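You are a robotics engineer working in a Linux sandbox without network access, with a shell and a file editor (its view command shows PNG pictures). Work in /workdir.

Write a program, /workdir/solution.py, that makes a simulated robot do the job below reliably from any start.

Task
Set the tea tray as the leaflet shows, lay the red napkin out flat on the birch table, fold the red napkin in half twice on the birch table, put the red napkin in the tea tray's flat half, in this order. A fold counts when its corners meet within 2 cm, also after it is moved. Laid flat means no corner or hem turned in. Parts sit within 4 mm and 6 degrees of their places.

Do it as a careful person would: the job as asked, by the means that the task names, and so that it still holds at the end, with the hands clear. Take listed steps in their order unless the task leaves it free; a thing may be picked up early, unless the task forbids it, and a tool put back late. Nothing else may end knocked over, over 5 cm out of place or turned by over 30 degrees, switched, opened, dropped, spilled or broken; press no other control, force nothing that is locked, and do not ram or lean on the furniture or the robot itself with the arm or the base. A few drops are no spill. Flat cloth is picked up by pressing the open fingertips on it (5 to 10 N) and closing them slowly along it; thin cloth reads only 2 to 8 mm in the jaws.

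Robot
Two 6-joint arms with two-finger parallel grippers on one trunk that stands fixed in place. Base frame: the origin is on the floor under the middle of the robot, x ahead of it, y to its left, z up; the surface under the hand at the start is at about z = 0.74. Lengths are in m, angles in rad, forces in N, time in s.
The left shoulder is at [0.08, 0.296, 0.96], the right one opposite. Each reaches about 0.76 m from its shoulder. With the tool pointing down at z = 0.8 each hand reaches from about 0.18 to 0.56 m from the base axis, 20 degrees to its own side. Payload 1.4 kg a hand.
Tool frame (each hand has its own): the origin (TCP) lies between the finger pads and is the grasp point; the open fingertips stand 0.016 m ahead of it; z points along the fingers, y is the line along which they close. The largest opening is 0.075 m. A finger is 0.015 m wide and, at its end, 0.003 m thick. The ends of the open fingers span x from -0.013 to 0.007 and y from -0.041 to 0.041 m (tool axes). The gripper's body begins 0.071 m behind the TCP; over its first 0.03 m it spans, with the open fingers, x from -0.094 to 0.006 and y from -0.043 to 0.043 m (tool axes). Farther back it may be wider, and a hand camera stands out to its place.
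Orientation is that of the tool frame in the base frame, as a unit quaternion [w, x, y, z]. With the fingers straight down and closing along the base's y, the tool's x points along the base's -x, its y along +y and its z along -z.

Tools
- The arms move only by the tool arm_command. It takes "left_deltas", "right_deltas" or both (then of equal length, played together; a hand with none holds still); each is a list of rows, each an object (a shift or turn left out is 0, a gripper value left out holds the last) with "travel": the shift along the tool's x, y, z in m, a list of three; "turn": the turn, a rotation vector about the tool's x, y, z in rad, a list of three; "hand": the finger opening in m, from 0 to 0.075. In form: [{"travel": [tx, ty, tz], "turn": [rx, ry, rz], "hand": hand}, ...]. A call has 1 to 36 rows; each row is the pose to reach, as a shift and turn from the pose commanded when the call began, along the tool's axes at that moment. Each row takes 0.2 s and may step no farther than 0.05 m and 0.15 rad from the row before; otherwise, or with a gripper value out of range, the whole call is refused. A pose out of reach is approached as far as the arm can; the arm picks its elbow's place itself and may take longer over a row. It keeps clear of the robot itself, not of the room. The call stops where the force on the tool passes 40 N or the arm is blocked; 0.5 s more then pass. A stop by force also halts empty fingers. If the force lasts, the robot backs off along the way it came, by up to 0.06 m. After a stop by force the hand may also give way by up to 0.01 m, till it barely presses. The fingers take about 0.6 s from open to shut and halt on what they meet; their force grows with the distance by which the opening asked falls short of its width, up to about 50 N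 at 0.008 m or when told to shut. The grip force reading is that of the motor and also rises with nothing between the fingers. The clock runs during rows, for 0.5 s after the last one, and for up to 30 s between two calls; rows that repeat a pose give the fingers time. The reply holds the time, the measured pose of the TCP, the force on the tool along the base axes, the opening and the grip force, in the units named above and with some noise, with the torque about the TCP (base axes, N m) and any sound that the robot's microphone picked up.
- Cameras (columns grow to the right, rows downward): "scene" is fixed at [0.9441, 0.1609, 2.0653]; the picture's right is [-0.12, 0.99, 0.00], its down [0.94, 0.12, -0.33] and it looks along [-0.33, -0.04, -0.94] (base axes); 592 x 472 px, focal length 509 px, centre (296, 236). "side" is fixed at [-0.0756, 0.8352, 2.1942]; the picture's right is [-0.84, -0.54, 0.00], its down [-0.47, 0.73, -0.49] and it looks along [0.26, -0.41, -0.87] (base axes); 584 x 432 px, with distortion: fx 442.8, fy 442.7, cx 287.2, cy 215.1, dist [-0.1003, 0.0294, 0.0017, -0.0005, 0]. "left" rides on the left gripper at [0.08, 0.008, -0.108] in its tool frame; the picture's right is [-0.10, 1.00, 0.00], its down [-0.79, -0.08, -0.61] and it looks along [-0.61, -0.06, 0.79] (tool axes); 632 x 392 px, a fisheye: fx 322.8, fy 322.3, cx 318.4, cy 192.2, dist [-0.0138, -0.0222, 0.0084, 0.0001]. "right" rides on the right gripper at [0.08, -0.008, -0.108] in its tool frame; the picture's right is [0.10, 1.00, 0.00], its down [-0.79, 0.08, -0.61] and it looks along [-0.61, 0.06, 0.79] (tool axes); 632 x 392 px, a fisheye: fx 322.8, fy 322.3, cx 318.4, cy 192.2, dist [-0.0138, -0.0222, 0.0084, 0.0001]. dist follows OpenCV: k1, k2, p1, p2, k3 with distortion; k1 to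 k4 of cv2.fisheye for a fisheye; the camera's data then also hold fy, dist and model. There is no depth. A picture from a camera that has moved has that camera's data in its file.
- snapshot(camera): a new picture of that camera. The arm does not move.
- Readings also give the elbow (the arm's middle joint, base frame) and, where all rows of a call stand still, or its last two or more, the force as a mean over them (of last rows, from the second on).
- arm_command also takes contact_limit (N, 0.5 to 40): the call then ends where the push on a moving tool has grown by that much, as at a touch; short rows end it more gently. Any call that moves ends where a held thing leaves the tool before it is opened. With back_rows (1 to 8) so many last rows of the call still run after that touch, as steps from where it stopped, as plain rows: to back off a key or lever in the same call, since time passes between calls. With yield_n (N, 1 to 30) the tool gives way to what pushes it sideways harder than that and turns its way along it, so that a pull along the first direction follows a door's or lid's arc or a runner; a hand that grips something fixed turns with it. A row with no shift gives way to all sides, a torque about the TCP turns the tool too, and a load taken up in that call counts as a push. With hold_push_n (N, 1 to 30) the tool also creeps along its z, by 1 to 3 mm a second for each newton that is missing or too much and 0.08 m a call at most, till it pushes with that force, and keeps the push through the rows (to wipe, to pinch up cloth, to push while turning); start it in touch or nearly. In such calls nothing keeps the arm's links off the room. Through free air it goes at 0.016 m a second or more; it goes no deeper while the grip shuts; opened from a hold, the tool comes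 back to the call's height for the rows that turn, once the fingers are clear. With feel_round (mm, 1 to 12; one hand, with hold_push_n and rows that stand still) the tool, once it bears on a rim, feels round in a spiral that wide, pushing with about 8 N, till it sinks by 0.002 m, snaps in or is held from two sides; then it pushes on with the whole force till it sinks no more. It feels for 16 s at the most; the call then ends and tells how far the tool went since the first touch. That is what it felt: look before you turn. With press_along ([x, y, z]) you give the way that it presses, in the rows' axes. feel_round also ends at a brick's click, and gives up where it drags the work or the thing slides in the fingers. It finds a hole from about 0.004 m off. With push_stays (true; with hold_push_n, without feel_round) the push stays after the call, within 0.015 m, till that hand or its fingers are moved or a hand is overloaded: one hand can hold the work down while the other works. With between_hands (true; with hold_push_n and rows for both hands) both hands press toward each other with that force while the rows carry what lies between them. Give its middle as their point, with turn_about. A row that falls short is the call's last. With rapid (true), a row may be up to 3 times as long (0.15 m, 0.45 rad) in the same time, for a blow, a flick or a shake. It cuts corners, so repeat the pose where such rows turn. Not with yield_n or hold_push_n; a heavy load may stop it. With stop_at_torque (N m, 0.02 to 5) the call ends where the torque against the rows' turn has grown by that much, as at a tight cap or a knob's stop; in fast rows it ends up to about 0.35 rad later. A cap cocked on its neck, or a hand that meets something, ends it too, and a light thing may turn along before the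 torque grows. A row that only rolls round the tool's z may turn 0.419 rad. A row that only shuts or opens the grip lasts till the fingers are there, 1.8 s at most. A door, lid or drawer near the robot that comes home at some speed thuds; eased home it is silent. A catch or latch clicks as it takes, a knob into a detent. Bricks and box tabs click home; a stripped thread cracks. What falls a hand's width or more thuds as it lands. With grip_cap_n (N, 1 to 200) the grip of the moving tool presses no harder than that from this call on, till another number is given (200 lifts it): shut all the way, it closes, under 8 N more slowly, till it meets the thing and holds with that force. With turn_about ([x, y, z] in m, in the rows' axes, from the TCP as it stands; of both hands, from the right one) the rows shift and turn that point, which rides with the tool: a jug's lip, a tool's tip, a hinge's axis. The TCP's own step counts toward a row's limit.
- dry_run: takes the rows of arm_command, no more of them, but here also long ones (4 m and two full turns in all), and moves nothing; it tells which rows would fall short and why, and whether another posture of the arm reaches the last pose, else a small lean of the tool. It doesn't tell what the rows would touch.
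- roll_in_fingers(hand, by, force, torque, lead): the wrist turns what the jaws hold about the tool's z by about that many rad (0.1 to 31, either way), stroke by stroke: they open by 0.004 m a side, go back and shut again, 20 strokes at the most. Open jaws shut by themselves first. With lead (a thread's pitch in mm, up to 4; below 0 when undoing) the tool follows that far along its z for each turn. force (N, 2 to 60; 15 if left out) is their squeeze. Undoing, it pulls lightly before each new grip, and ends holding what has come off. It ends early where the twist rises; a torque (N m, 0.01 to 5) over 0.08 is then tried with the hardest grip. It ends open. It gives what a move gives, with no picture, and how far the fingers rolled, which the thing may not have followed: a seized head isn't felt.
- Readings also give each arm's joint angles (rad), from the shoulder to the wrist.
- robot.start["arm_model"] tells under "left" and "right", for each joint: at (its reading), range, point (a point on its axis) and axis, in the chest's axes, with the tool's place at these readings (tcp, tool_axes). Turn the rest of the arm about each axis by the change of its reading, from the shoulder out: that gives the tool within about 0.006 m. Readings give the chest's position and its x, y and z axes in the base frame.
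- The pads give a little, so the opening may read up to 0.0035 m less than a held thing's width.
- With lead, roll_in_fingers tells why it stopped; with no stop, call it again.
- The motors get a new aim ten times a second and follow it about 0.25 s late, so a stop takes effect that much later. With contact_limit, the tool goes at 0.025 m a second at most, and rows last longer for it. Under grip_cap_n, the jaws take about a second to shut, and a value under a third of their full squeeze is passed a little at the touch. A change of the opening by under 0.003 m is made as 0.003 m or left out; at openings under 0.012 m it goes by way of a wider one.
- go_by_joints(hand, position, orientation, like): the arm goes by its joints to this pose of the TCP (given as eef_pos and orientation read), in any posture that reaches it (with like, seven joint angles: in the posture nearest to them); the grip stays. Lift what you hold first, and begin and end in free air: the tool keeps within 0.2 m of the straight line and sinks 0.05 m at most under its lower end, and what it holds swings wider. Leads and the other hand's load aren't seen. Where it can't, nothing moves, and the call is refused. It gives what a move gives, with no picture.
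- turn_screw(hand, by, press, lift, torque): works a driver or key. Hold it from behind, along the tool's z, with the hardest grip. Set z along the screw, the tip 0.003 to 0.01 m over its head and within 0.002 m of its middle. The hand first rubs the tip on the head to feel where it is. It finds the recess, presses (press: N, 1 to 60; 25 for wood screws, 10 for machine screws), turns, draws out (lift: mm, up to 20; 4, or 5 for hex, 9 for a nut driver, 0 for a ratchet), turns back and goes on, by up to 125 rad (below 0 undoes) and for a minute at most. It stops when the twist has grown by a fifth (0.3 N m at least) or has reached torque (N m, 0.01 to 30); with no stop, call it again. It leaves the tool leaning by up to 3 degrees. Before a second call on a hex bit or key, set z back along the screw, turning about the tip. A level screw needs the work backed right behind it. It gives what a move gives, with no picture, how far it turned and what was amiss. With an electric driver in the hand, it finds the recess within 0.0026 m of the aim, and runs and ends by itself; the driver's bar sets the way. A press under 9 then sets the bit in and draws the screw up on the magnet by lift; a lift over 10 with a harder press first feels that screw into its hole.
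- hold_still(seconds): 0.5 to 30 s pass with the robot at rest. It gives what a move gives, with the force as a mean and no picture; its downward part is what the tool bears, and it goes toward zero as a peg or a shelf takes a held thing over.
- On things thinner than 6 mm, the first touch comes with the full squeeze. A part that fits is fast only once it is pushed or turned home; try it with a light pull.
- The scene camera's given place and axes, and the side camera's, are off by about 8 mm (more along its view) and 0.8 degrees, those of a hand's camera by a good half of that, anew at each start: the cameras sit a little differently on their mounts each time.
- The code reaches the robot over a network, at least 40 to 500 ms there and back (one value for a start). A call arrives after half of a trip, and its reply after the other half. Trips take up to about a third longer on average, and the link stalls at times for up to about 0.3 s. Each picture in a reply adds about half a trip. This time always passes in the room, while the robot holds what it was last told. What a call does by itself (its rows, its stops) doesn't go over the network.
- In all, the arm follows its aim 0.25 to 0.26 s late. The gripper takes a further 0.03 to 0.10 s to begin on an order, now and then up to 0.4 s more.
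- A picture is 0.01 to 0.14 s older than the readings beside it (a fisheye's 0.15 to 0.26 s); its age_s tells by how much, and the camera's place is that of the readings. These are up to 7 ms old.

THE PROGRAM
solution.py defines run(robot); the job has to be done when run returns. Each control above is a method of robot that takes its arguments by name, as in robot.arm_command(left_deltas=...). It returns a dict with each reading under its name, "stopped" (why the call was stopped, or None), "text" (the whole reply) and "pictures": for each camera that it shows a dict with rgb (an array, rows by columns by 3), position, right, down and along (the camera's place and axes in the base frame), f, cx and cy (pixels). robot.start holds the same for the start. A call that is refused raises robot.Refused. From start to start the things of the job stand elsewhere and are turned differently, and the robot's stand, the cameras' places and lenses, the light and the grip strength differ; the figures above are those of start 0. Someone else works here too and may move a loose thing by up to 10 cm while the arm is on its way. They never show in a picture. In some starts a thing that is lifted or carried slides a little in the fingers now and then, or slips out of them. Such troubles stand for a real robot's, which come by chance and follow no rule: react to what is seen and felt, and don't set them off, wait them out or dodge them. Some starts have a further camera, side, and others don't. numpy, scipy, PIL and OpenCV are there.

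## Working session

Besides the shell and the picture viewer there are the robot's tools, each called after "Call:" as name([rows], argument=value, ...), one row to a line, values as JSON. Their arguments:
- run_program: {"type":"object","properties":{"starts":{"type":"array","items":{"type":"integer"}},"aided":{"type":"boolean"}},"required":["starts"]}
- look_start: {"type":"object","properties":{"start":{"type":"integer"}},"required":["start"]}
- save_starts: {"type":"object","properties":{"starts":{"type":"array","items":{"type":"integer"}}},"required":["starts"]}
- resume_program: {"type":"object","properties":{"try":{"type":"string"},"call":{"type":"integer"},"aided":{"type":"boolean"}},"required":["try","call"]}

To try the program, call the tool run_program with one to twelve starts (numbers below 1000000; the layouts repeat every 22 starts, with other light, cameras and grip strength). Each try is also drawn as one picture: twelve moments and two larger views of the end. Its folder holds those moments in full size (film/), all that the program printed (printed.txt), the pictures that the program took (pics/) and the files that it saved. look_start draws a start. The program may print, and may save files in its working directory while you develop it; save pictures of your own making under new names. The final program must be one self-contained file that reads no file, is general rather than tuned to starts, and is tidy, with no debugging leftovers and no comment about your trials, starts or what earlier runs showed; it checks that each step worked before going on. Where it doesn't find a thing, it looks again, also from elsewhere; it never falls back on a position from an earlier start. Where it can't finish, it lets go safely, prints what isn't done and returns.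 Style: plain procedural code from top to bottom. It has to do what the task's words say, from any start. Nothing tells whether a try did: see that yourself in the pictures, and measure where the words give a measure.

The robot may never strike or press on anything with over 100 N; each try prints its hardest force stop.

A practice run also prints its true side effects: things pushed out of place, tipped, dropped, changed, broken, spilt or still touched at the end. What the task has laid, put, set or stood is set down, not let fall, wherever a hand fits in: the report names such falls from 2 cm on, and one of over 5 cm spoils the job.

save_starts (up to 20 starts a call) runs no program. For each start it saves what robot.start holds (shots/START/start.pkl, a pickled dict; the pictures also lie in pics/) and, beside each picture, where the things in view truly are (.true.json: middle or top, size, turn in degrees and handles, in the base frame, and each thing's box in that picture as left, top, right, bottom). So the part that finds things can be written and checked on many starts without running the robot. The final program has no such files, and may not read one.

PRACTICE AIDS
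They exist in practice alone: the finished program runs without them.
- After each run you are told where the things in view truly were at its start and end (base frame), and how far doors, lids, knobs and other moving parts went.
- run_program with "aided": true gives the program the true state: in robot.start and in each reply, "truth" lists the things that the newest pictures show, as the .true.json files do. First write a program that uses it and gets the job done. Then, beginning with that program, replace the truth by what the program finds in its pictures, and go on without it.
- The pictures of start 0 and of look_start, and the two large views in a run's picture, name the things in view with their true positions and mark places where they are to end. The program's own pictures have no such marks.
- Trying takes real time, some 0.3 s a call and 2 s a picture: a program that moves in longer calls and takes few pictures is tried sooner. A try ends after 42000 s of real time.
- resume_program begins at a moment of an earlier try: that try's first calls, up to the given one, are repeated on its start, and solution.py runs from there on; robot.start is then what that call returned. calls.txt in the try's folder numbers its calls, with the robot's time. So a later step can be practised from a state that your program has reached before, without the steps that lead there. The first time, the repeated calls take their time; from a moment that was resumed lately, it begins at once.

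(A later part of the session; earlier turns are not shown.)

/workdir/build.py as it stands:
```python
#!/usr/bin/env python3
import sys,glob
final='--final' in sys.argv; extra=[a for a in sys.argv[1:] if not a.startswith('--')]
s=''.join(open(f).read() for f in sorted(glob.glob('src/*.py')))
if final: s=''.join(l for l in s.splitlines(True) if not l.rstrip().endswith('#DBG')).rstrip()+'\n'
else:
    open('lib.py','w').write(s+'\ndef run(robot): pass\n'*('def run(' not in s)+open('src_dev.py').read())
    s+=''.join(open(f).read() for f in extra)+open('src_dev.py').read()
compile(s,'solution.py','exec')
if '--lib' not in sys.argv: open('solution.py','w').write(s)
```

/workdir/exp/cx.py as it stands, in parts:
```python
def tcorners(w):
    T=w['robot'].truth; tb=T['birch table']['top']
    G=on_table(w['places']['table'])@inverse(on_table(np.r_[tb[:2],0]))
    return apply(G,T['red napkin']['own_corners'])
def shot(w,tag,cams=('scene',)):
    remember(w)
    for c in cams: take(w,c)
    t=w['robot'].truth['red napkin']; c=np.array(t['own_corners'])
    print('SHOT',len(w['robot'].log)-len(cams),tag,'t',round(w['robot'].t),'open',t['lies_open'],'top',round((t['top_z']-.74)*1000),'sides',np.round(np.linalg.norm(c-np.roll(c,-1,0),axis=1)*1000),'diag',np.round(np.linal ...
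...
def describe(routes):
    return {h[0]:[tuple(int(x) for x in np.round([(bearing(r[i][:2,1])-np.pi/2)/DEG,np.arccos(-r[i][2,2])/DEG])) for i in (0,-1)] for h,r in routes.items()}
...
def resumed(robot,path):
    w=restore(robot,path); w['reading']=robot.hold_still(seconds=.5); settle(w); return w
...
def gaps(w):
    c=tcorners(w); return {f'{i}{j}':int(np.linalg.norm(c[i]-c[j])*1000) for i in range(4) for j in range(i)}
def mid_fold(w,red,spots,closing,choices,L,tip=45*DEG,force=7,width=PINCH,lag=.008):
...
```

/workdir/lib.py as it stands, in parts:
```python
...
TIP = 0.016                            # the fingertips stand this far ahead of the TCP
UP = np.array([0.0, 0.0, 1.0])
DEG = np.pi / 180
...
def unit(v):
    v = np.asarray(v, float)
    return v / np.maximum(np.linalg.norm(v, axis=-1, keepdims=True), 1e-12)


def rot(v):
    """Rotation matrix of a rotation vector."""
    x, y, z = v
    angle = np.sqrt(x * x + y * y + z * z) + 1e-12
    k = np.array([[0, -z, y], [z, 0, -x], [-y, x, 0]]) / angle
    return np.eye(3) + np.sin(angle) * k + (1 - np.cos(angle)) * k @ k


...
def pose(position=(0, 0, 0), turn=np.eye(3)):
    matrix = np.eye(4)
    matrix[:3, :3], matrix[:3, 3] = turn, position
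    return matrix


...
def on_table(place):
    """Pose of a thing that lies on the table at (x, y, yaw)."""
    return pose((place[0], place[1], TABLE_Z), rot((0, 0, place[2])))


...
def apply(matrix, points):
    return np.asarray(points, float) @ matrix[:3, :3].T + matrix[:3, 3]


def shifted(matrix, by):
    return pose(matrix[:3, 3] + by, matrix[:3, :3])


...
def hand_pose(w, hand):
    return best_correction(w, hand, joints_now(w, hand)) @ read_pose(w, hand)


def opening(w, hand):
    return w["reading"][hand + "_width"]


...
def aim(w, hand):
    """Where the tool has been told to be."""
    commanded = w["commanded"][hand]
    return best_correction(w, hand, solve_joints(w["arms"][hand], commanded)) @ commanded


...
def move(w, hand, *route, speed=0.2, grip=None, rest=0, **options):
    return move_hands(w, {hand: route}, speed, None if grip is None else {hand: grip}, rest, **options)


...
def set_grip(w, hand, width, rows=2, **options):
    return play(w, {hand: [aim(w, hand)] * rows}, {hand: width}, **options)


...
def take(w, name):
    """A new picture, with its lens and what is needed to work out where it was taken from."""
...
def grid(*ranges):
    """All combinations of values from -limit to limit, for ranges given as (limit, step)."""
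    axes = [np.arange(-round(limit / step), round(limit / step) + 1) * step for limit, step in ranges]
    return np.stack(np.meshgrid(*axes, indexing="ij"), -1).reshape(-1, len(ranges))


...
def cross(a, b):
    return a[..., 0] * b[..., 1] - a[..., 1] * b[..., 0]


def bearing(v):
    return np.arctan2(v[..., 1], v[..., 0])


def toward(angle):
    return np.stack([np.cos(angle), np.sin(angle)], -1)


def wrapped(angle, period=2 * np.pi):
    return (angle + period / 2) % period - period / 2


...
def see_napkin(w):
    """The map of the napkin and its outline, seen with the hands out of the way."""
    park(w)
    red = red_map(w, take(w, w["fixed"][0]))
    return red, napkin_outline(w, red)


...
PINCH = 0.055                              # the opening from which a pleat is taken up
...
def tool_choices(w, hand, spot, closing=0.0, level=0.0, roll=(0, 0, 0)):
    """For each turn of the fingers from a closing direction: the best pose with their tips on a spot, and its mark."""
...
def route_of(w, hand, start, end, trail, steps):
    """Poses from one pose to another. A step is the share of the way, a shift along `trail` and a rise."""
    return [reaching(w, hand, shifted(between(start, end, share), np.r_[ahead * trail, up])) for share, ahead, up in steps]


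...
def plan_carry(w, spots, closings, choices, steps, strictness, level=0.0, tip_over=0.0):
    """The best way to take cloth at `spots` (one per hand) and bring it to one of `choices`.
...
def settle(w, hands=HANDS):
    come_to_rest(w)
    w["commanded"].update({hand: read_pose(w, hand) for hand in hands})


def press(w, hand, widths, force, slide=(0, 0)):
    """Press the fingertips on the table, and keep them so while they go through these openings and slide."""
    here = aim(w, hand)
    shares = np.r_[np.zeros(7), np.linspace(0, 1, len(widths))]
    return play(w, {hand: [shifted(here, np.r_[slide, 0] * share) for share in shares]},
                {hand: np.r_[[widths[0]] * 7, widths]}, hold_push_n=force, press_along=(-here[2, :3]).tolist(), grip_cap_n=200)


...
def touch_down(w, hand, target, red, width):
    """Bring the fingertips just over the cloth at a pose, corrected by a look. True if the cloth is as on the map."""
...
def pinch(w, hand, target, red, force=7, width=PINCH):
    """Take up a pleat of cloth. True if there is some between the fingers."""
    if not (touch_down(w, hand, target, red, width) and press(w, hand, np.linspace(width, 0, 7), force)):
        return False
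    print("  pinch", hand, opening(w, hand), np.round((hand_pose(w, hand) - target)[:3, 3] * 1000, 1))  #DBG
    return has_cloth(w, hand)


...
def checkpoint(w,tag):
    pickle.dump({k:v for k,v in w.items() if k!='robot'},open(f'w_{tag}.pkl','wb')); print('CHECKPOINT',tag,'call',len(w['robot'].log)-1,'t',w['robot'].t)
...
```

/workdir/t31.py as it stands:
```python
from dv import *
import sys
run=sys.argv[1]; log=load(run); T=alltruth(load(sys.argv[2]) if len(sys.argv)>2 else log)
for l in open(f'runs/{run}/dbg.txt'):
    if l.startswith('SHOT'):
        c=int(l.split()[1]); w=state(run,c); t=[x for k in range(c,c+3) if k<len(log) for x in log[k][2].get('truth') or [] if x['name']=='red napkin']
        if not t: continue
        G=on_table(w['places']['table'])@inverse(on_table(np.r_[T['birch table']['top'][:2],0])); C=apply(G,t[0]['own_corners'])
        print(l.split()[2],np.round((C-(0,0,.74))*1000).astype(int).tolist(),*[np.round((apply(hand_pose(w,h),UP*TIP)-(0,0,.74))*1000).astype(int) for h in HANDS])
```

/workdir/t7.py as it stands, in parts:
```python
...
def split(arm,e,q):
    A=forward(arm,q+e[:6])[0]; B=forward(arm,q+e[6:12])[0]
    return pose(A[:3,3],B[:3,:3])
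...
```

View /workdir/v/a.png

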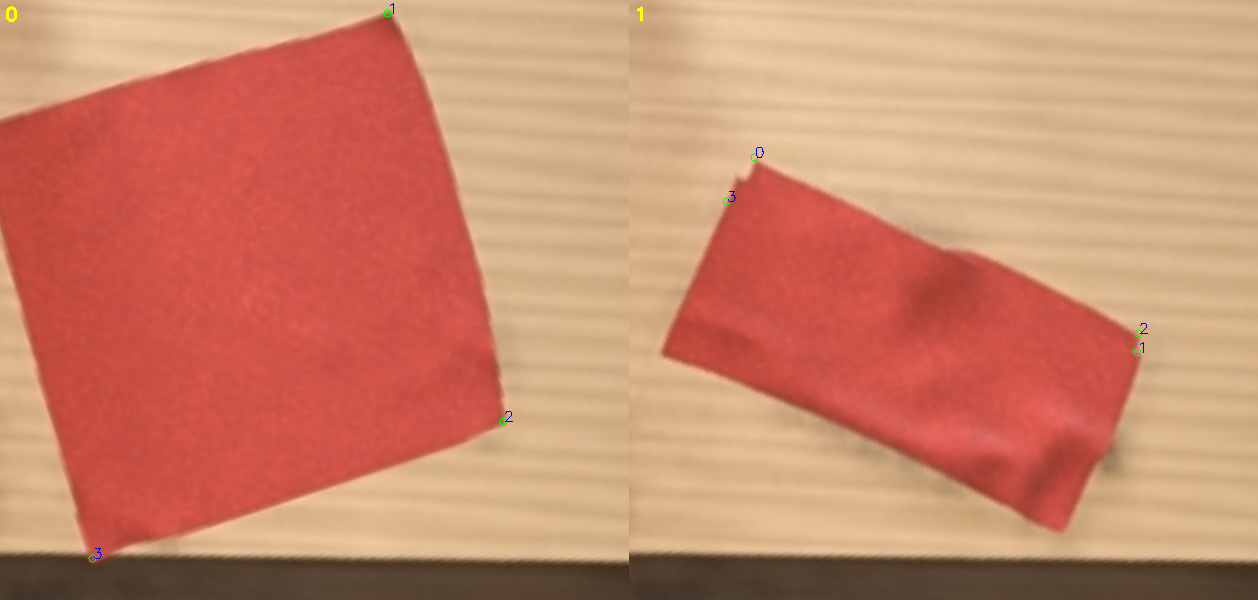

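```bash
cd /workdir
cat >> exp/cx.py <<'E'
def hang_steps(L,x=.05): return [(.1,0,.3*L),(.5,.3*L,.9*L),(1,L+x,L+.015),(1,.75*L+x,.72*L),(1,.5*L+x,.47*L),(1,.25*L+x,.23*L),(1,x,.01),(1,0,0)]
def arc_steps(H): return [(s,0,H*np.sin(np.pi*s)**.7) for s in (.03,.12,.25,.4,.55,.7,.82,.92)]+[(1,0,.012),(1,0,0)]
def rect_of(o):
    (cx,cy),(a,b),ang=cv2.minAreaRect(np.float32(o)); ang=wrapped((ang+(90 if b>a else 0))*DEG-np.pi/2,np.pi)+np.pi/2
    return np.array([cx,cy]),max(a,b),min(a,b),toward(ang)
def edge_fold(w,h,sign,inset=0.,H=.11,tip=45*DEG,force=7,width=PINCH,side=0):
    red,o=see_napkin(w); mid,a,b,d=rect_of(o); d=d*sign; mid=mid+side*np.array([d[1],-d[0]])*sign; print('rect',mid,a,b,d)
    m,R=plan_carry(w,{h:mid+(a/2-inset)*d},{h:bearing(d)},[(0,{h:mid-(a/2-inset-width/2)*d},0,d)],arc_steps(H),(30,30),.012,tip)
    print('plan',round(m,2),R and describe(R))
    ok=pinch(w,h,R[h][0],red,force,width); shot(w,'pinched',('scene',h))
    move(w,h,*R[h][1:5],speed=.08,rest=2); shot(w,'top',('scene',h))
    move(w,h,*R[h][5:-1],speed=.08,rest=2); shot(w,'over',('scene',h))
    move(w,h,R[h][-1],speed=.04); set_grip(w,h,.02); move(w,h,aim(w,h)@pose((0,0,-.05)),speed=.05); settle(w); shot(w,'free',(h,))
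E
cat > exp/c5.py <<'E'
def run(robot):
    w=resumed(robot,'/workdir/runs/017_start99/w_flat1.pkl')
    red,o=see_napkin(w); shot(w,'flat'); c=tcorners(w)[:,:2]
    l,r=(c[0]+c[3])/2,(c[1]+c[2])/2; d=unit(l-r); fw=np.array([d[1],-d[0]]); sp={'left':l-.018*d,'right':r+.018*d}
    tb=w['places']['table']; ch=[]
    for du,dv,yaw in grid((.02,.02),(.02,.02),(10*DEG,10*DEG)):
        F=on_table(tb)@pose((-.4+.06+du,-.27+dv,0),rot((0,0,yaw)))
        ch.append((-2*abs(yaw)-abs(du),{h:apply(F,(0,s*.125,0))[:2] for h,s in (('left',1),('right',-1))},wrapped(bearing(F[:2,0])-bearing(fw)),F[:2,0]))
    mid_fold(w,red,sp,bearing(fw),ch,.15)
    red,o=see_napkin(w); shot(w,'fold1'); print(gaps(w)); checkpoint(w,'fold1')
    edge_fold(w,'right',-1)
    red,o=see_napkin(w); shot(w,'fold2'); print(gaps(w)); checkpoint(w,'fold2')
E
./build.py exp/cx.py exp/c5.py
```

```text
(no output)
```

Call:
resume_program(try="runs/017_start99", call=108, aided=true)

```text
start 99: the program ran to its end; ended at 365 s after 75 calls; force stops 0; side effects: none; picture: runs/021_start99/film.png
truly, at the start (base frame, m): wooden tea tray middle [0.612, 0.294, 0.751], turned -97.0 degrees; tea cup middle [0.397, 0.529, 0.784], turned -122.0 degrees; mint tea tin middle [0.415, 0.234, 0.778], turned -90.0 degrees; sugar pot middle [0.365, 0.141, 0.768], turned -120.0 degrees; tea infuser middle [0.385, 0.414, 0.775], turned -2.0 degrees; cup lid middle [0.425, 0.322, 0.763], turned 83.0 degrees; sugar pot lid middle [0.361, 0.062, 0.753], turned 37.0 degrees; red napkin middle [0.515, -0.267, 0.757], its own corners [[0.525, -0.186, 0.763], [0.566, -0.271, 0.741], [0.558, -0.402, 0.741], [0.401, -0.204, 0.741]], 37% lying open; birch table top [0.73, 0.12, 0.74], turned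 -90.0 degrees; tea tray's flat half top [0.603, 0.218, 0.745], turned -97.0 degrees; drying board middle [0.415, 0.29, 0.744], turned -90.0 degrees
truly, at the end (base frame, m): wooden tea tray middle [0.612, 0.294, 0.751], turned -97.0 degrees; tea cup middle [0.397, 0.529, 0.784], turned -122.0 degrees; mint tea tin middle [0.415, 0.234, 0.778], turned -90.0 degrees; sugar pot middle [0.365, 0.143, 0.768], turned -117.0 degrees; tea infuser middle [0.385, 0.414, 0.775], turned -2.0 degrees; cup lid middle [0.425, 0.322, 0.763], turned 83.0 degrees; sugar pot lid middle [0.358, 0.06, 0.749], turned 34.0 degrees; red napkin middle [0.451, -0.066, 0.747], its own corners [[0.508, 0.001, 0.741], [0.471, 0.068, 0.769], [0.568, -0.133, 0.741], [0.505, 0.014, 0.741]], 34% lying open; birch table top [0.73, 0.12, 0.74], turned -90.0 degrees; tea tray's flat half top [0.603, 0.218, 0.745], turned -97.0 degrees; moisture meter middle [0.35, -0.667, 0.91], turned 90.0 degrees; copper watering jug middle [0.138, -0.731, 0.962], turned -70.0 degrees; soaking bowl middle [-0.07, -0.68, 0.928], turned 90.0 degrees; drying board middle [0.415, 0.291, 0.744], turned -90.0 degrees; seed jar lid middle [0.01, -0.85, 0.984], turned 90.0 degrees
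```

```bash
cd /workdir; grep -v -e sunk -e '  look' runs/021_start99/dbg.txt | cut -c1-170; python3 t31.py 021_start99 | tail -6; python3 cs.py 021 fold1,pinched,top,over,free,fold2 scene,right 6 .85
```

```text
SHOT 5 flat t 234 open 0.99 top 10 sides [303. 297. 303. 315.] diag [428. 433.] z [ 1. 10.  1.  2.] w 0.0751 0.0748
plan 0.25 {'l': [(-73, 20), (-91, 45)], 'r': [(-73, 0), (-91, 46)]}
  cloth shift right [-0. -2.] 1.0
  pinch right 0.0019 [-0.6  0.8 -0.8]
  cloth shift left [-2.  4.] 0.99
  pinch left 0.0022 [ 0.5  0.4 -5.4]
SHOT 24 pinched t 288 open 0.86 top 20 sides [305. 257. 305. 267.] diag [400. 404.] z [ 1. 10.  1.  2.] w 0.0022 0.0019
  taut [(258, 259), (272, 270), (286, 274)]
SHOT 32 hang t 299 open 0.14 top 186 sides [303.  28. 300.  14.] diag [305. 298.] z [45. 34. 30. 35.] w 0.0022 0.0019
SHOT 36 laid t 305 open 0.47 top 22 sides [307.  10. 303.   6.] diag [305. 305.] z [ 1. 10.  1.  1.] w 0.0022 0.0019
  !! 40 310.0 ['right hand out of reach, approached as far as the arm can: row 6 (row 6: joint 3 at its end (1 is at the shoulder); short by 0.007 m and 0.0 rad)']
SHOT 43 free t 313 open 0.49 top 10 sides [308.  10. 304.   5.] diag [307. 306.] z [ 1. 10.  1.  1.] w 0.0203 0.02
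SHOT 47 fold1 t 320 open 0.49 top 10 sides [308.  10. 304.   5.] diag [307. 306.] z [ 1. 10.  1.  1.] w 0.0751 0.0745
{'10': 308, '20': 306, '21': 10, '30': 4, '31': 305, '32': 303}
CHECKPOINT fold1 call 47 t 319.7
rect [ 0.4246 -0.1303] 0.3167959153652191 0.15626397728919983 [-0.06   -0.9982]
plan 0.01 {'r': [(-3, 0), (-3, 62)]}
  cloth shift right [-2. -4.] 0.98
  pinch right 0.0019 [-4.2 -0.3 -1.4]
SHOT 59 pinched t 340 open 0.46 top 24 sides [297.  37. 300.  28.] diag [275. 321.] z [5. 5. 4. 1.] w 0.0751 0.0019
SHOT 62 top t 345 open 0.4 top 138 sides [208. 175. 300.  29.] diag [274. 230.] z [  5. 138.   9.   1.] w 0.0751 0.0019
SHOT 65 over t 350 open 0.33 top 63 sides [ 75. 194. 158.  15.] diag [144.  71.] z [ 2. 63.  1.  1.] w 0.0751 0.0019
SHOT 72 free t 358 open 0.34 top 39 sides [ 81. 225. 160.  13.] diag [147.  70.] z [ 1. 29.  1.  1.] w 0.0751 0.02
SHOT 75 fold2 t 364 open 0.34 top 39 sides [ 81. 225. 160.  13.] diag [147.  70.] z [ 1. 29.  1.  1.] w 0.0751 0.0748
{'10': 81, '20': 146, '21': 224, '30': 13, '31': 69, '32': 159}
CHECKPOINT fold2 call 75 t 364.3
fold1 [[509, 26, 1], [491, -282, 10], [487, -280, 1], [513, 23, 1]] [215 463 245] [ 223 -460  242]
pinched [[515, -30, 5], [453, -321, 5], [487, -304, 4], [507, -4, 1]] [214 463 247] [ 411 -288   -1]
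top [[515, -30, 5], [476, -186, 138], [495, -303, 9], [507, -3, 1]] [214 463 247] [ 426 -174  103]
over [[512, -10, 2], [477, 17, 63], [571, -141, 1], [508, 4, 1]] [214 463 247] [437   0  15]
free [[512, -2, 1], [476, 65, 29], [570, -137, 1], [509, 11, 1]] [214 463 247] [406  25  29]
fold2 [[512, -2, 1], [476, 65, 29], [570, -137, 1], [509, 11, 1]] [221 460 244] [ 214 -461  238]
```

View /workdir/v/a.png

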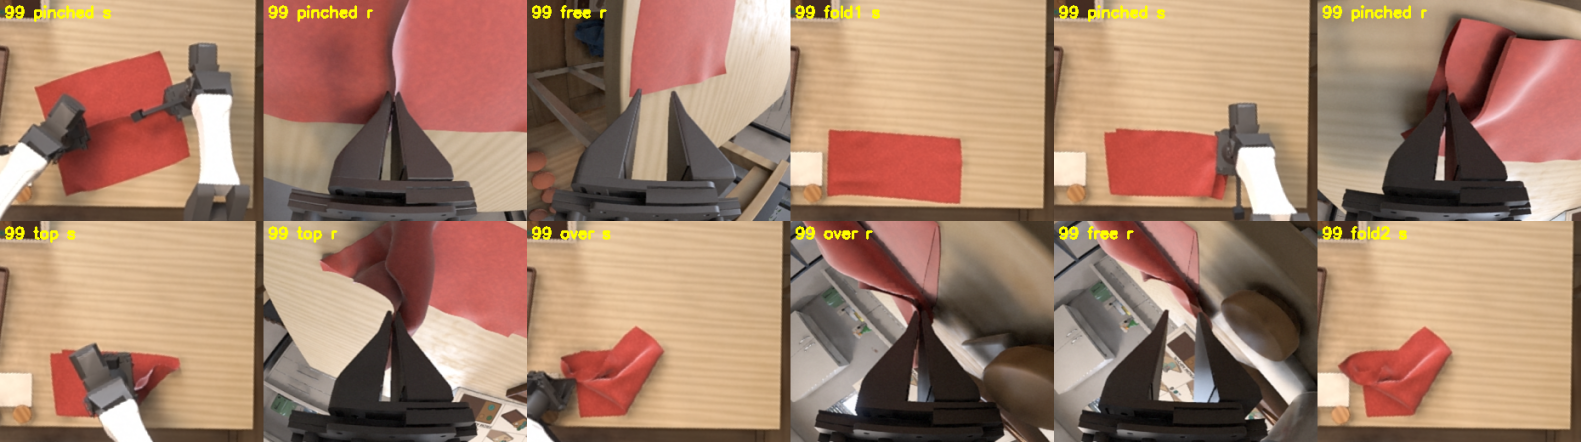

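```bash
cd /workdir
sed -n 154,156p runs/021_start99/calls.txt
cat > exp/c6.py <<'E'
def run(robot):
    w=resumed(robot,'/workdir/runs/021_start99/w_fold1.pkl')
    red,o=see_napkin(w); mid,a,b,d=rect_of(o)
    mid_fold(w,red,{'right':mid},bearing(d),[(0,{'right':mid-.17*d+(.02,0)},0,d)],.15,tip=35*DEG,force=10)
    see_napkin(w); shot(w,'fold2'); print(gaps(w)); checkpoint(w,'fold2')
E
./build.py exp/cx.py exp/c6.py
```

```text
154 320.0 s snapshot
155 320.5 s snapshot
156 322.3 s arm_command
```

Call:
resume_program(try="runs/021_start99", call=155, aided=true)

```text
start 99: the program ran to its end; ended at 366 s after 29 calls; force stops 0; side effects: none; picture: runs/022_start99/film.png
truly, at the start (base frame, m): wooden tea tray middle [0.612, 0.294, 0.751], turned -97.0 degrees; tea cup middle [0.397, 0.529, 0.784], turned -122.0 degrees; mint tea tin middle [0.415, 0.234, 0.778], turned -90.0 degrees; sugar pot middle [0.365, 0.141, 0.768], turned -120.0 degrees; tea infuser middle [0.385, 0.414, 0.775], turned -2.0 degrees; cup lid middle [0.425, 0.322, 0.763], turned 83.0 degrees; sugar pot lid middle [0.361, 0.062, 0.753], turned 37.0 degrees; red napkin middle [0.515, -0.267, 0.757], its own corners [[0.525, -0.186, 0.763], [0.566, -0.271, 0.741], [0.558, -0.402, 0.741], [0.401, -0.204, 0.741]], 37% lying open; birch table top [0.73, 0.12, 0.74], turned -90.0 degrees; tea tray's flat half top [0.603, 0.218, 0.745], turned -97.0 degrees; drying board middle [0.415, 0.29, 0.744], turned -90.0 degrees
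truly, at the end (base frame, m): wooden tea tray middle [0.612, 0.294, 0.751], turned -97.0 degrees; tea cup middle [0.397, 0.529, 0.784], turned -122.0 degrees; mint tea tin middle [0.415, 0.234, 0.778], turned -90.0 degrees; sugar pot middle [0.365, 0.141, 0.768], turned -120.0 degrees; tea infuser middle [0.385, 0.414, 0.775], turned -2.0 degrees; cup lid middle [0.425, 0.322, 0.763], turned 83.0 degrees; sugar pot lid middle [0.361, 0.062, 0.753], turned 37.0 degrees; red napkin middle [0.434, -0.208, 0.752], its own corners [[0.529, -0.154, 0.741], [0.497, -0.173, 0.741], [0.442, -0.271, 0.741], [0.413, -0.079, 0.741]], 30% lying open; birch table top [0.73, 0.12, 0.74], turned -90.0 degrees; tea tray's flat half top [0.603, 0.218, 0.745], turned -97.0 degrees; moisture meter middle [0.35, -0.667, 0.91], turned 90.0 degrees; copper watering jug middle [0.138, -0.731, 0.962], turned -70.0 degrees; drying board middle [0.415, 0.29, 0.744], turned -90.0 degrees; soaking bowl middle [-0.07, -0.68, 0.928], turned 90.0 degrees
```

```bash
cd /workdir && grep -v -e sunk -e '  look' runs/022_start99/dbg.txt | cut -c1-170; python3 t31.py 022_start99 | tail -6; python3 cs.py 022 all scene,right 4 .85
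```

```text
plan 1.0 {'r': [(-3, 0), (-3, 35)]}
  cloth shift right [2. 2.] 0.99
  pinch right 0.0019 [-0.2  1.  -1.7]
SHOT 14 pinched t 343 open 0.46 top 23 sides [267.  15. 295.  15.] diag [280. 282.] z [ 4. 11.  3.  1.] w 0.0751 0.0019
SHOT 17 hang t 348 open 0.19 top 182 sides [ 44. 126. 186.  56.] diag [164.  91.] z [28. 31.  6.  1.] w 0.0751 0.0019
SHOT 20 laid t 353 open 0.3 top 40 sides [ 37. 112. 195. 138.] diag [145. 126.] z [1. 1. 0. 1.] w 0.0751 0.0019
SHOT 26 free t 360 open 0.3 top 41 sides [ 37. 112. 194. 138.] diag [146. 126.] z [1. 1. 1. 1.] w 0.0751 0.0197
SHOT 29 fold2 t 365 open 0.3 top 41 sides [ 37. 112. 194. 138.] diag [146. 126.] z [1. 1. 1. 1.] w 0.0751 0.0745
{'10': 37, '20': 145, '21': 112, '30': 138, '31': 126, '32': 194}
CHECKPOINT fold2 call 29 t 364.6
pinched [[511, 5, 4], [486, -261, 11], [485, -274, 3], [510, 20, 1]] [219 461 245] [ 424 -129   -2]
hang [[512, -71, 28], [511, -114, 31], [443, -218, 6], [478, -36, 1]] [219 461 245] [ 446 -103  166]
laid [[530, -159, 1], [497, -177, 1], [442, -274, 0], [416, -81, 1]] [219 461 245] [ 438 -296    2]
free [[531, -158, 1], [498, -176, 1], [442, -273, 1], [416, -81, 1]] [219 461 245] [ 436 -326   38]
fold2 [[531, -158, 1], [498, -176, 1], [442, -273, 1], [416, -81, 1]] [221 460 244] [ 220 -460  247]
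```

```bash
cd /workdir
cat >> exp/cx.py <<'E'
def run_number(): return int(os.getcwd().split('/')[-1].split('_')[0])
def scrape(w,h,red,edge_pt,out,deep=.03,gap=.02,tilt=2.5*DEG,force=7,share=1.,n=7):
    """inner finger `deep` inside the edge, outer finger `gap` outside"""
    width=deep+gap; F,m=tool_choices(w,h,edge_pt+(gap-deep)/2*out,bearing(out)); t=F[0 if m[0]>m[18] else 18]; o3=np.r_[out,0]
    tp=apply(t,UP*TIP); t=pose(tp,rot(np.cross(UP,o3)*tilt))@pose(-tp)@t
    ok=touch_down(w,h,shifted(t,UP*.002),red,width) and press(w,h,np.linspace(width,0,n),force,-out*width/2*share)
    print('  scraped',ok,opening(w,h),'lean',round(np.arccos(-t[2,2])/DEG),'moved',np.round((hand_pose(w,h)-t)[:3,3]*1000)); settle(w,[h]); return ok
E
cat > exp/c6.py <<'E'
def run(robot):
    w=resumed(robot,'/workdir/runs/021_start99/w_fold1.pkl'); h='right'
    red,o=see_napkin(w); mid,a,b,d=rect_of(o); d=-d; c0=tcorners(w)
    deep,gap,tilt,force,share=[(.03,.012,2.5,7,1),(.03,.012,5,7,1),(.04,.012,2.5,12,1),(.02,.012,4,7,1)][run_number()-23]; print('VAR',deep,gap,tilt,force,share)
    scrape(w,h,red,mid+a/2*d,d,deep,gap,tilt*DEG,force,share); shot(w,'pinched',('scene',h)); print(np.round((tcorners(w)-c0)*1000).astype(int).tolist())
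    start=aim(w,h); move(w,h,shifted(start,np.r_[-.02*d,.06]),speed=.05,rest=2); shot(w,'up',('scene',h)); print(np.round((tcorners(w)-c0)*1000).astype(int).tolist())
    c=tcorners(w)
    if min(c[1:3,2])>.76:
        move(w,h,shifted(start,np.r_[.08*d,.04]),speed=.05,rest=2); take(w,'scene'); c=tcorners(w)
        e=(c[0]+c[3])[:2]/2+np.array([-d[1],d[0]])*-.077+.02*d
        F,m=tool_choices(w,h,e,bearing(d),.012,35*DEG*np.cross(np.r_[d,0],UP)); end=F[np.argmax(F[:,:2,1]@start[:2,1])]
        R=route_of(w,h,shifted(start,np.r_[.08*d,0]),end,d,arc_steps(.11)[1:])
        move(w,h,*R[:3],speed=.08,rest=2); shot(w,'top',('scene',h))
        move(w,h,*R[3:],speed=.08,rest=2); shot(w,'over',('scene',h))
        set_grip(w,h,.02); move(w,h,aim(w,h)@pose((0,0,-.05)),speed=.05); see_napkin(w); shot(w,'fold2'); print(gaps(w)); checkpoint(w,'fold2')
E
./build.py exp/cx.py exp/c6.py
```

```text
(no output)
```

Call:
resume_program(try="runs/021_start99", call=155, aided=true)

```text
start 99: the program ran to its end; ended at 375 s after 32 calls; force stops 0; side effects: none; picture: runs/023_start99/film.png
truly, at the start (base frame, m): wooden tea tray middle [0.612, 0.294, 0.751], turned -97.0 degrees; tea cup middle [0.397, 0.529, 0.784], turned -122.0 degrees; mint tea tin middle [0.415, 0.234, 0.778], turned -90.0 degrees; sugar pot middle [0.365, 0.141, 0.768], turned -120.0 degrees; tea infuser middle [0.385, 0.414, 0.775], turned -2.0 degrees; cup lid middle [0.425, 0.322, 0.763], turned 83.0 degrees; sugar pot lid middle [0.361, 0.062, 0.753], turned 37.0 degrees; red napkin middle [0.515, -0.267, 0.757], its own corners [[0.525, -0.186, 0.763], [0.566, -0.271, 0.741], [0.558, -0.402, 0.741], [0.401, -0.204, 0.741]], 37% lying open; birch table top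 [0.73, 0.12, 0.74], turned -90.0 degrees; tea tray's flat half top [0.603, 0.218, 0.745], turned -97.0 degrees; drying board middle [0.415, 0.29, 0.744], turned -90.0 degrees
truly, at the end (base frame, m): wooden tea tray middle [0.612, 0.294, 0.751], turned -97.0 degrees; tea cup middle [0.397, 0.529, 0.784], turned -122.0 degrees; mint tea tin middle [0.415, 0.234, 0.778], turned -90.0 degrees; sugar pot middle [0.365, 0.141, 0.768], turned -120.0 degrees; tea infuser middle [0.385, 0.414, 0.775], turned -2.0 degrees; cup lid middle [0.425, 0.322, 0.763], turned 83.0 degrees; sugar pot lid middle [0.361, 0.062, 0.753], turned 37.0 degrees; red napkin middle [0.462, -0.117, 0.747], its own corners [[0.523, -0.072, 0.741], [0.541, -0.055, 0.741], [0.555, -0.068, 0.741], [0.519, -0.064, 0.741]], 25% lying open; birch table top [0.73, 0.12, 0.74], turned -90.0 degrees; tea tray's flat half top [0.603, 0.218, 0.745], turned -97.0 degrees; moisture meter middle [0.35, -0.667, 0.91], turned 90.0 degrees; copper watering jug middle [0.138, -0.731, 0.962], turned -70.0 degrees; soaking bowl middle [-0.07, -0.68, 0.928], turned 90.0 degrees; drying board middle [0.415, 0.29, 0.744], turned -90.0 degrees
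```

Call:
resume_program(try="runs/021_start99", call=155, aided=true)

```text
start 99: the program ran to its end; ended at 347 s after 19 calls; force stops 0; side effects: desk napkin is still touched; picture: runs/024_start99/film.png
truly, at the start (base frame, m): wooden tea tray middle [0.612, 0.294, 0.751], turned -97.0 degrees; tea cup middle [0.397, 0.529, 0.784], turned -122.0 degrees; mint tea tin middle [0.415, 0.234, 0.778], turned -90.0 degrees; sugar pot middle [0.365, 0.141, 0.768], turned -120.0 degrees; tea infuser middle [0.385, 0.414, 0.775], turned -2.0 degrees; cup lid middle [0.425, 0.322, 0.763], turned 83.0 degrees; sugar pot lid middle [0.361, 0.062, 0.753], turned 37.0 degrees; red napkin middle [0.515, -0.267, 0.757], its own corners [[0.525, -0.186, 0.763], [0.566, -0.271, 0.741], [0.558, -0.402, 0.741], [0.401, -0.204, 0.741]], 37% lying open; birch table top [0.73, 0.12, 0.74], turned -90.0 degrees; tea tray's flat half top [0.603, 0.218, 0.745], turned -97.0 degrees; drying board middle [0.415, 0.29, 0.744], turned -90.0 degrees
truly, at the end (base frame, m): wooden tea tray middle [0.612, 0.294, 0.751], turned -97.0 degrees; tea cup middle [0.397, 0.529, 0.784], turned -122.0 degrees; mint tea tin middle [0.415, 0.234, 0.778], turned -90.0 degrees; sugar pot middle [0.365, 0.141, 0.768], turned -120.0 degrees; tea infuser middle [0.385, 0.414, 0.775], turned -2.0 degrees; cup lid middle [0.425, 0.322, 0.763], turned 83.0 degrees; sugar pot lid middle [0.361, 0.062, 0.753], turned 37.0 degrees; red napkin middle [0.431, -0.129, 0.746], its own corners [[0.505, 0.023, 0.741], [0.476, -0.253, 0.812], [0.495, -0.277, 0.745], [0.508, 0.021, 0.741]], 48% lying open; birch table top [0.73, 0.12, 0.74], turned -90.0 degrees; tea tray's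 flat half top [0.603, 0.218, 0.745], turned -97.0 degrees; moisture meter middle [0.35, -0.667, 0.91], turned 90.0 degrees; drying board middle [0.415, 0.29, 0.744], turned -90.0 degrees
```

Call:
resume_program(try="runs/021_start99", call=155, aided=true)

```text
start 99: the program ran to its end; ended at 371 s after 32 calls; force stops 0; side effects: none; picture: runs/025_start99/film.png
truly, at the start (base frame, m): wooden tea tray middle [0.612, 0.294, 0.751], turned -97.0 degrees; tea cup middle [0.397, 0.529, 0.784], turned -122.0 degrees; mint tea tin middle [0.415, 0.234, 0.778], turned -90.0 degrees; sugar pot middle [0.365, 0.141, 0.768], turned -120.0 degrees; tea infuser middle [0.385, 0.414, 0.775], turned -2.0 degrees; cup lid middle [0.425, 0.322, 0.763], turned 83.0 degrees; sugar pot lid middle [0.361, 0.062, 0.753], turned 37.0 degrees; red napkin middle [0.515, -0.267, 0.757], its own corners [[0.525, -0.186, 0.763], [0.566, -0.271, 0.741], [0.558, -0.402, 0.741], [0.401, -0.204, 0.741]], 37% lying open; birch table top [0.73, 0.12, 0.74], turned -90.0 degrees; tea tray's flat half top [0.603, 0.218, 0.745], turned -97.0 degrees; drying board middle [0.415, 0.29, 0.744], turned -90.0 degrees
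truly, at the end (base frame, m): wooden tea tray middle [0.612, 0.294, 0.751], turned -97.0 degrees; tea cup middle [0.397, 0.529, 0.784], turned -122.0 degrees; mint tea tin middle [0.415, 0.234, 0.778], turned -90.0 degrees; sugar pot middle [0.365, 0.141, 0.768], turned -120.0 degrees; tea infuser middle [0.385, 0.414, 0.775], turned -2.0 degrees; cup lid middle [0.425, 0.322, 0.763], turned 83.0 degrees; sugar pot lid middle [0.361, 0.062, 0.753], turned 37.0 degrees; red napkin middle [0.423, -0.103, 0.746], its own corners [[0.482, -0.051, 0.741], [0.5, -0.014, 0.741], [0.496, -0.027, 0.745], [0.486, -0.053, 0.74]], 28% lying open; birch table top [0.73, 0.12, 0.74], turned -90.0 degrees; tea tray's flat half top [0.603, 0.218, 0.745], turned -97.0 degrees; moisture meter middle [0.35, -0.667, 0.91], turned 90.0 degrees; copper watering jug middle [0.138, -0.731, 0.962], turned -70.0 degrees; soaking bowl middle [-0.07, -0.68, 0.928], turned 90.0 degrees; drying board middle [0.415, 0.29, 0.744], turned -90.0 degrees
```

Call:
resume_program(try="runs/021_start99", call=155, aided=true)

```text
start 99: the program ran to its end; ended at 372 s after 32 calls; force stops 0; side effects: none; picture: runs/026_start99/film.png
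truly, at the start (base frame, m): wooden tea tray middle [0.612, 0.294, 0.751], turned -97.0 degrees; tea cup middle [0.397, 0.529, 0.784], turned -122.0 degrees; mint tea tin middle [0.415, 0.234, 0.778], turned -90.0 degrees; sugar pot middle [0.365, 0.141, 0.768], turned -120.0 degrees; tea infuser middle [0.385, 0.414, 0.775], turned -2.0 degrees; cup lid middle [0.425, 0.322, 0.763], turned 83.0 degrees; sugar pot lid middle [0.361, 0.062, 0.753], turned 37.0 degrees; red napkin middle [0.515, -0.267, 0.757], its own corners [[0.525, -0.186, 0.763], [0.566, -0.271, 0.741], [0.558, -0.402, 0.741], [0.401, -0.204, 0.741]], 37% lying open; birch table top [0.73, 0.12, 0.74], turned -90.0 degrees; tea tray's flat half top [0.603, 0.218, 0.745], turned -97.0 degrees; drying board middle [0.415, 0.29, 0.744], turned -90.0 degrees
truly, at the end (base frame, m): wooden tea tray middle [0.612, 0.294, 0.751], turned -97.0 degrees; tea cup middle [0.397, 0.529, 0.784], turned -122.0 degrees; mint tea tin middle [0.415, 0.234, 0.778], turned -90.0 degrees; sugar pot middle [0.365, 0.141, 0.768], turned -120.0 degrees; tea infuser middle [0.385, 0.414, 0.775], turned -2.0 degrees; cup lid middle [0.425, 0.322, 0.763], turned 83.0 degrees; sugar pot lid middle [0.361, 0.062, 0.753], turned 37.0 degrees; red napkin middle [0.437, -0.118, 0.746], its own corners [[0.502, -0.05, 0.741], [0.464, -0.059, 0.743], [0.515, -0.07, 0.742], [0.506, -0.054, 0.741]], 28% lying open; birch table top [0.73, 0.12, 0.74], turned -90.0 degrees; tea tray's flat half top [0.603, 0.218, 0.745], turned -97.0 degrees; moisture meter middle [0.35, -0.667, 0.91], turned 90.0 degrees; copper watering jug middle [0.138, -0.731, 0.962], turned -70.0 degrees; soaking bowl middle [-0.07, -0.68, 0.928],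 turned 90.0 degrees; drying board middle [0.415, 0.29, 0.744], turned -90.0 degrees; seed jar lid middle [0.01, -0.85, 0.984], turned 90.0 degrees
```

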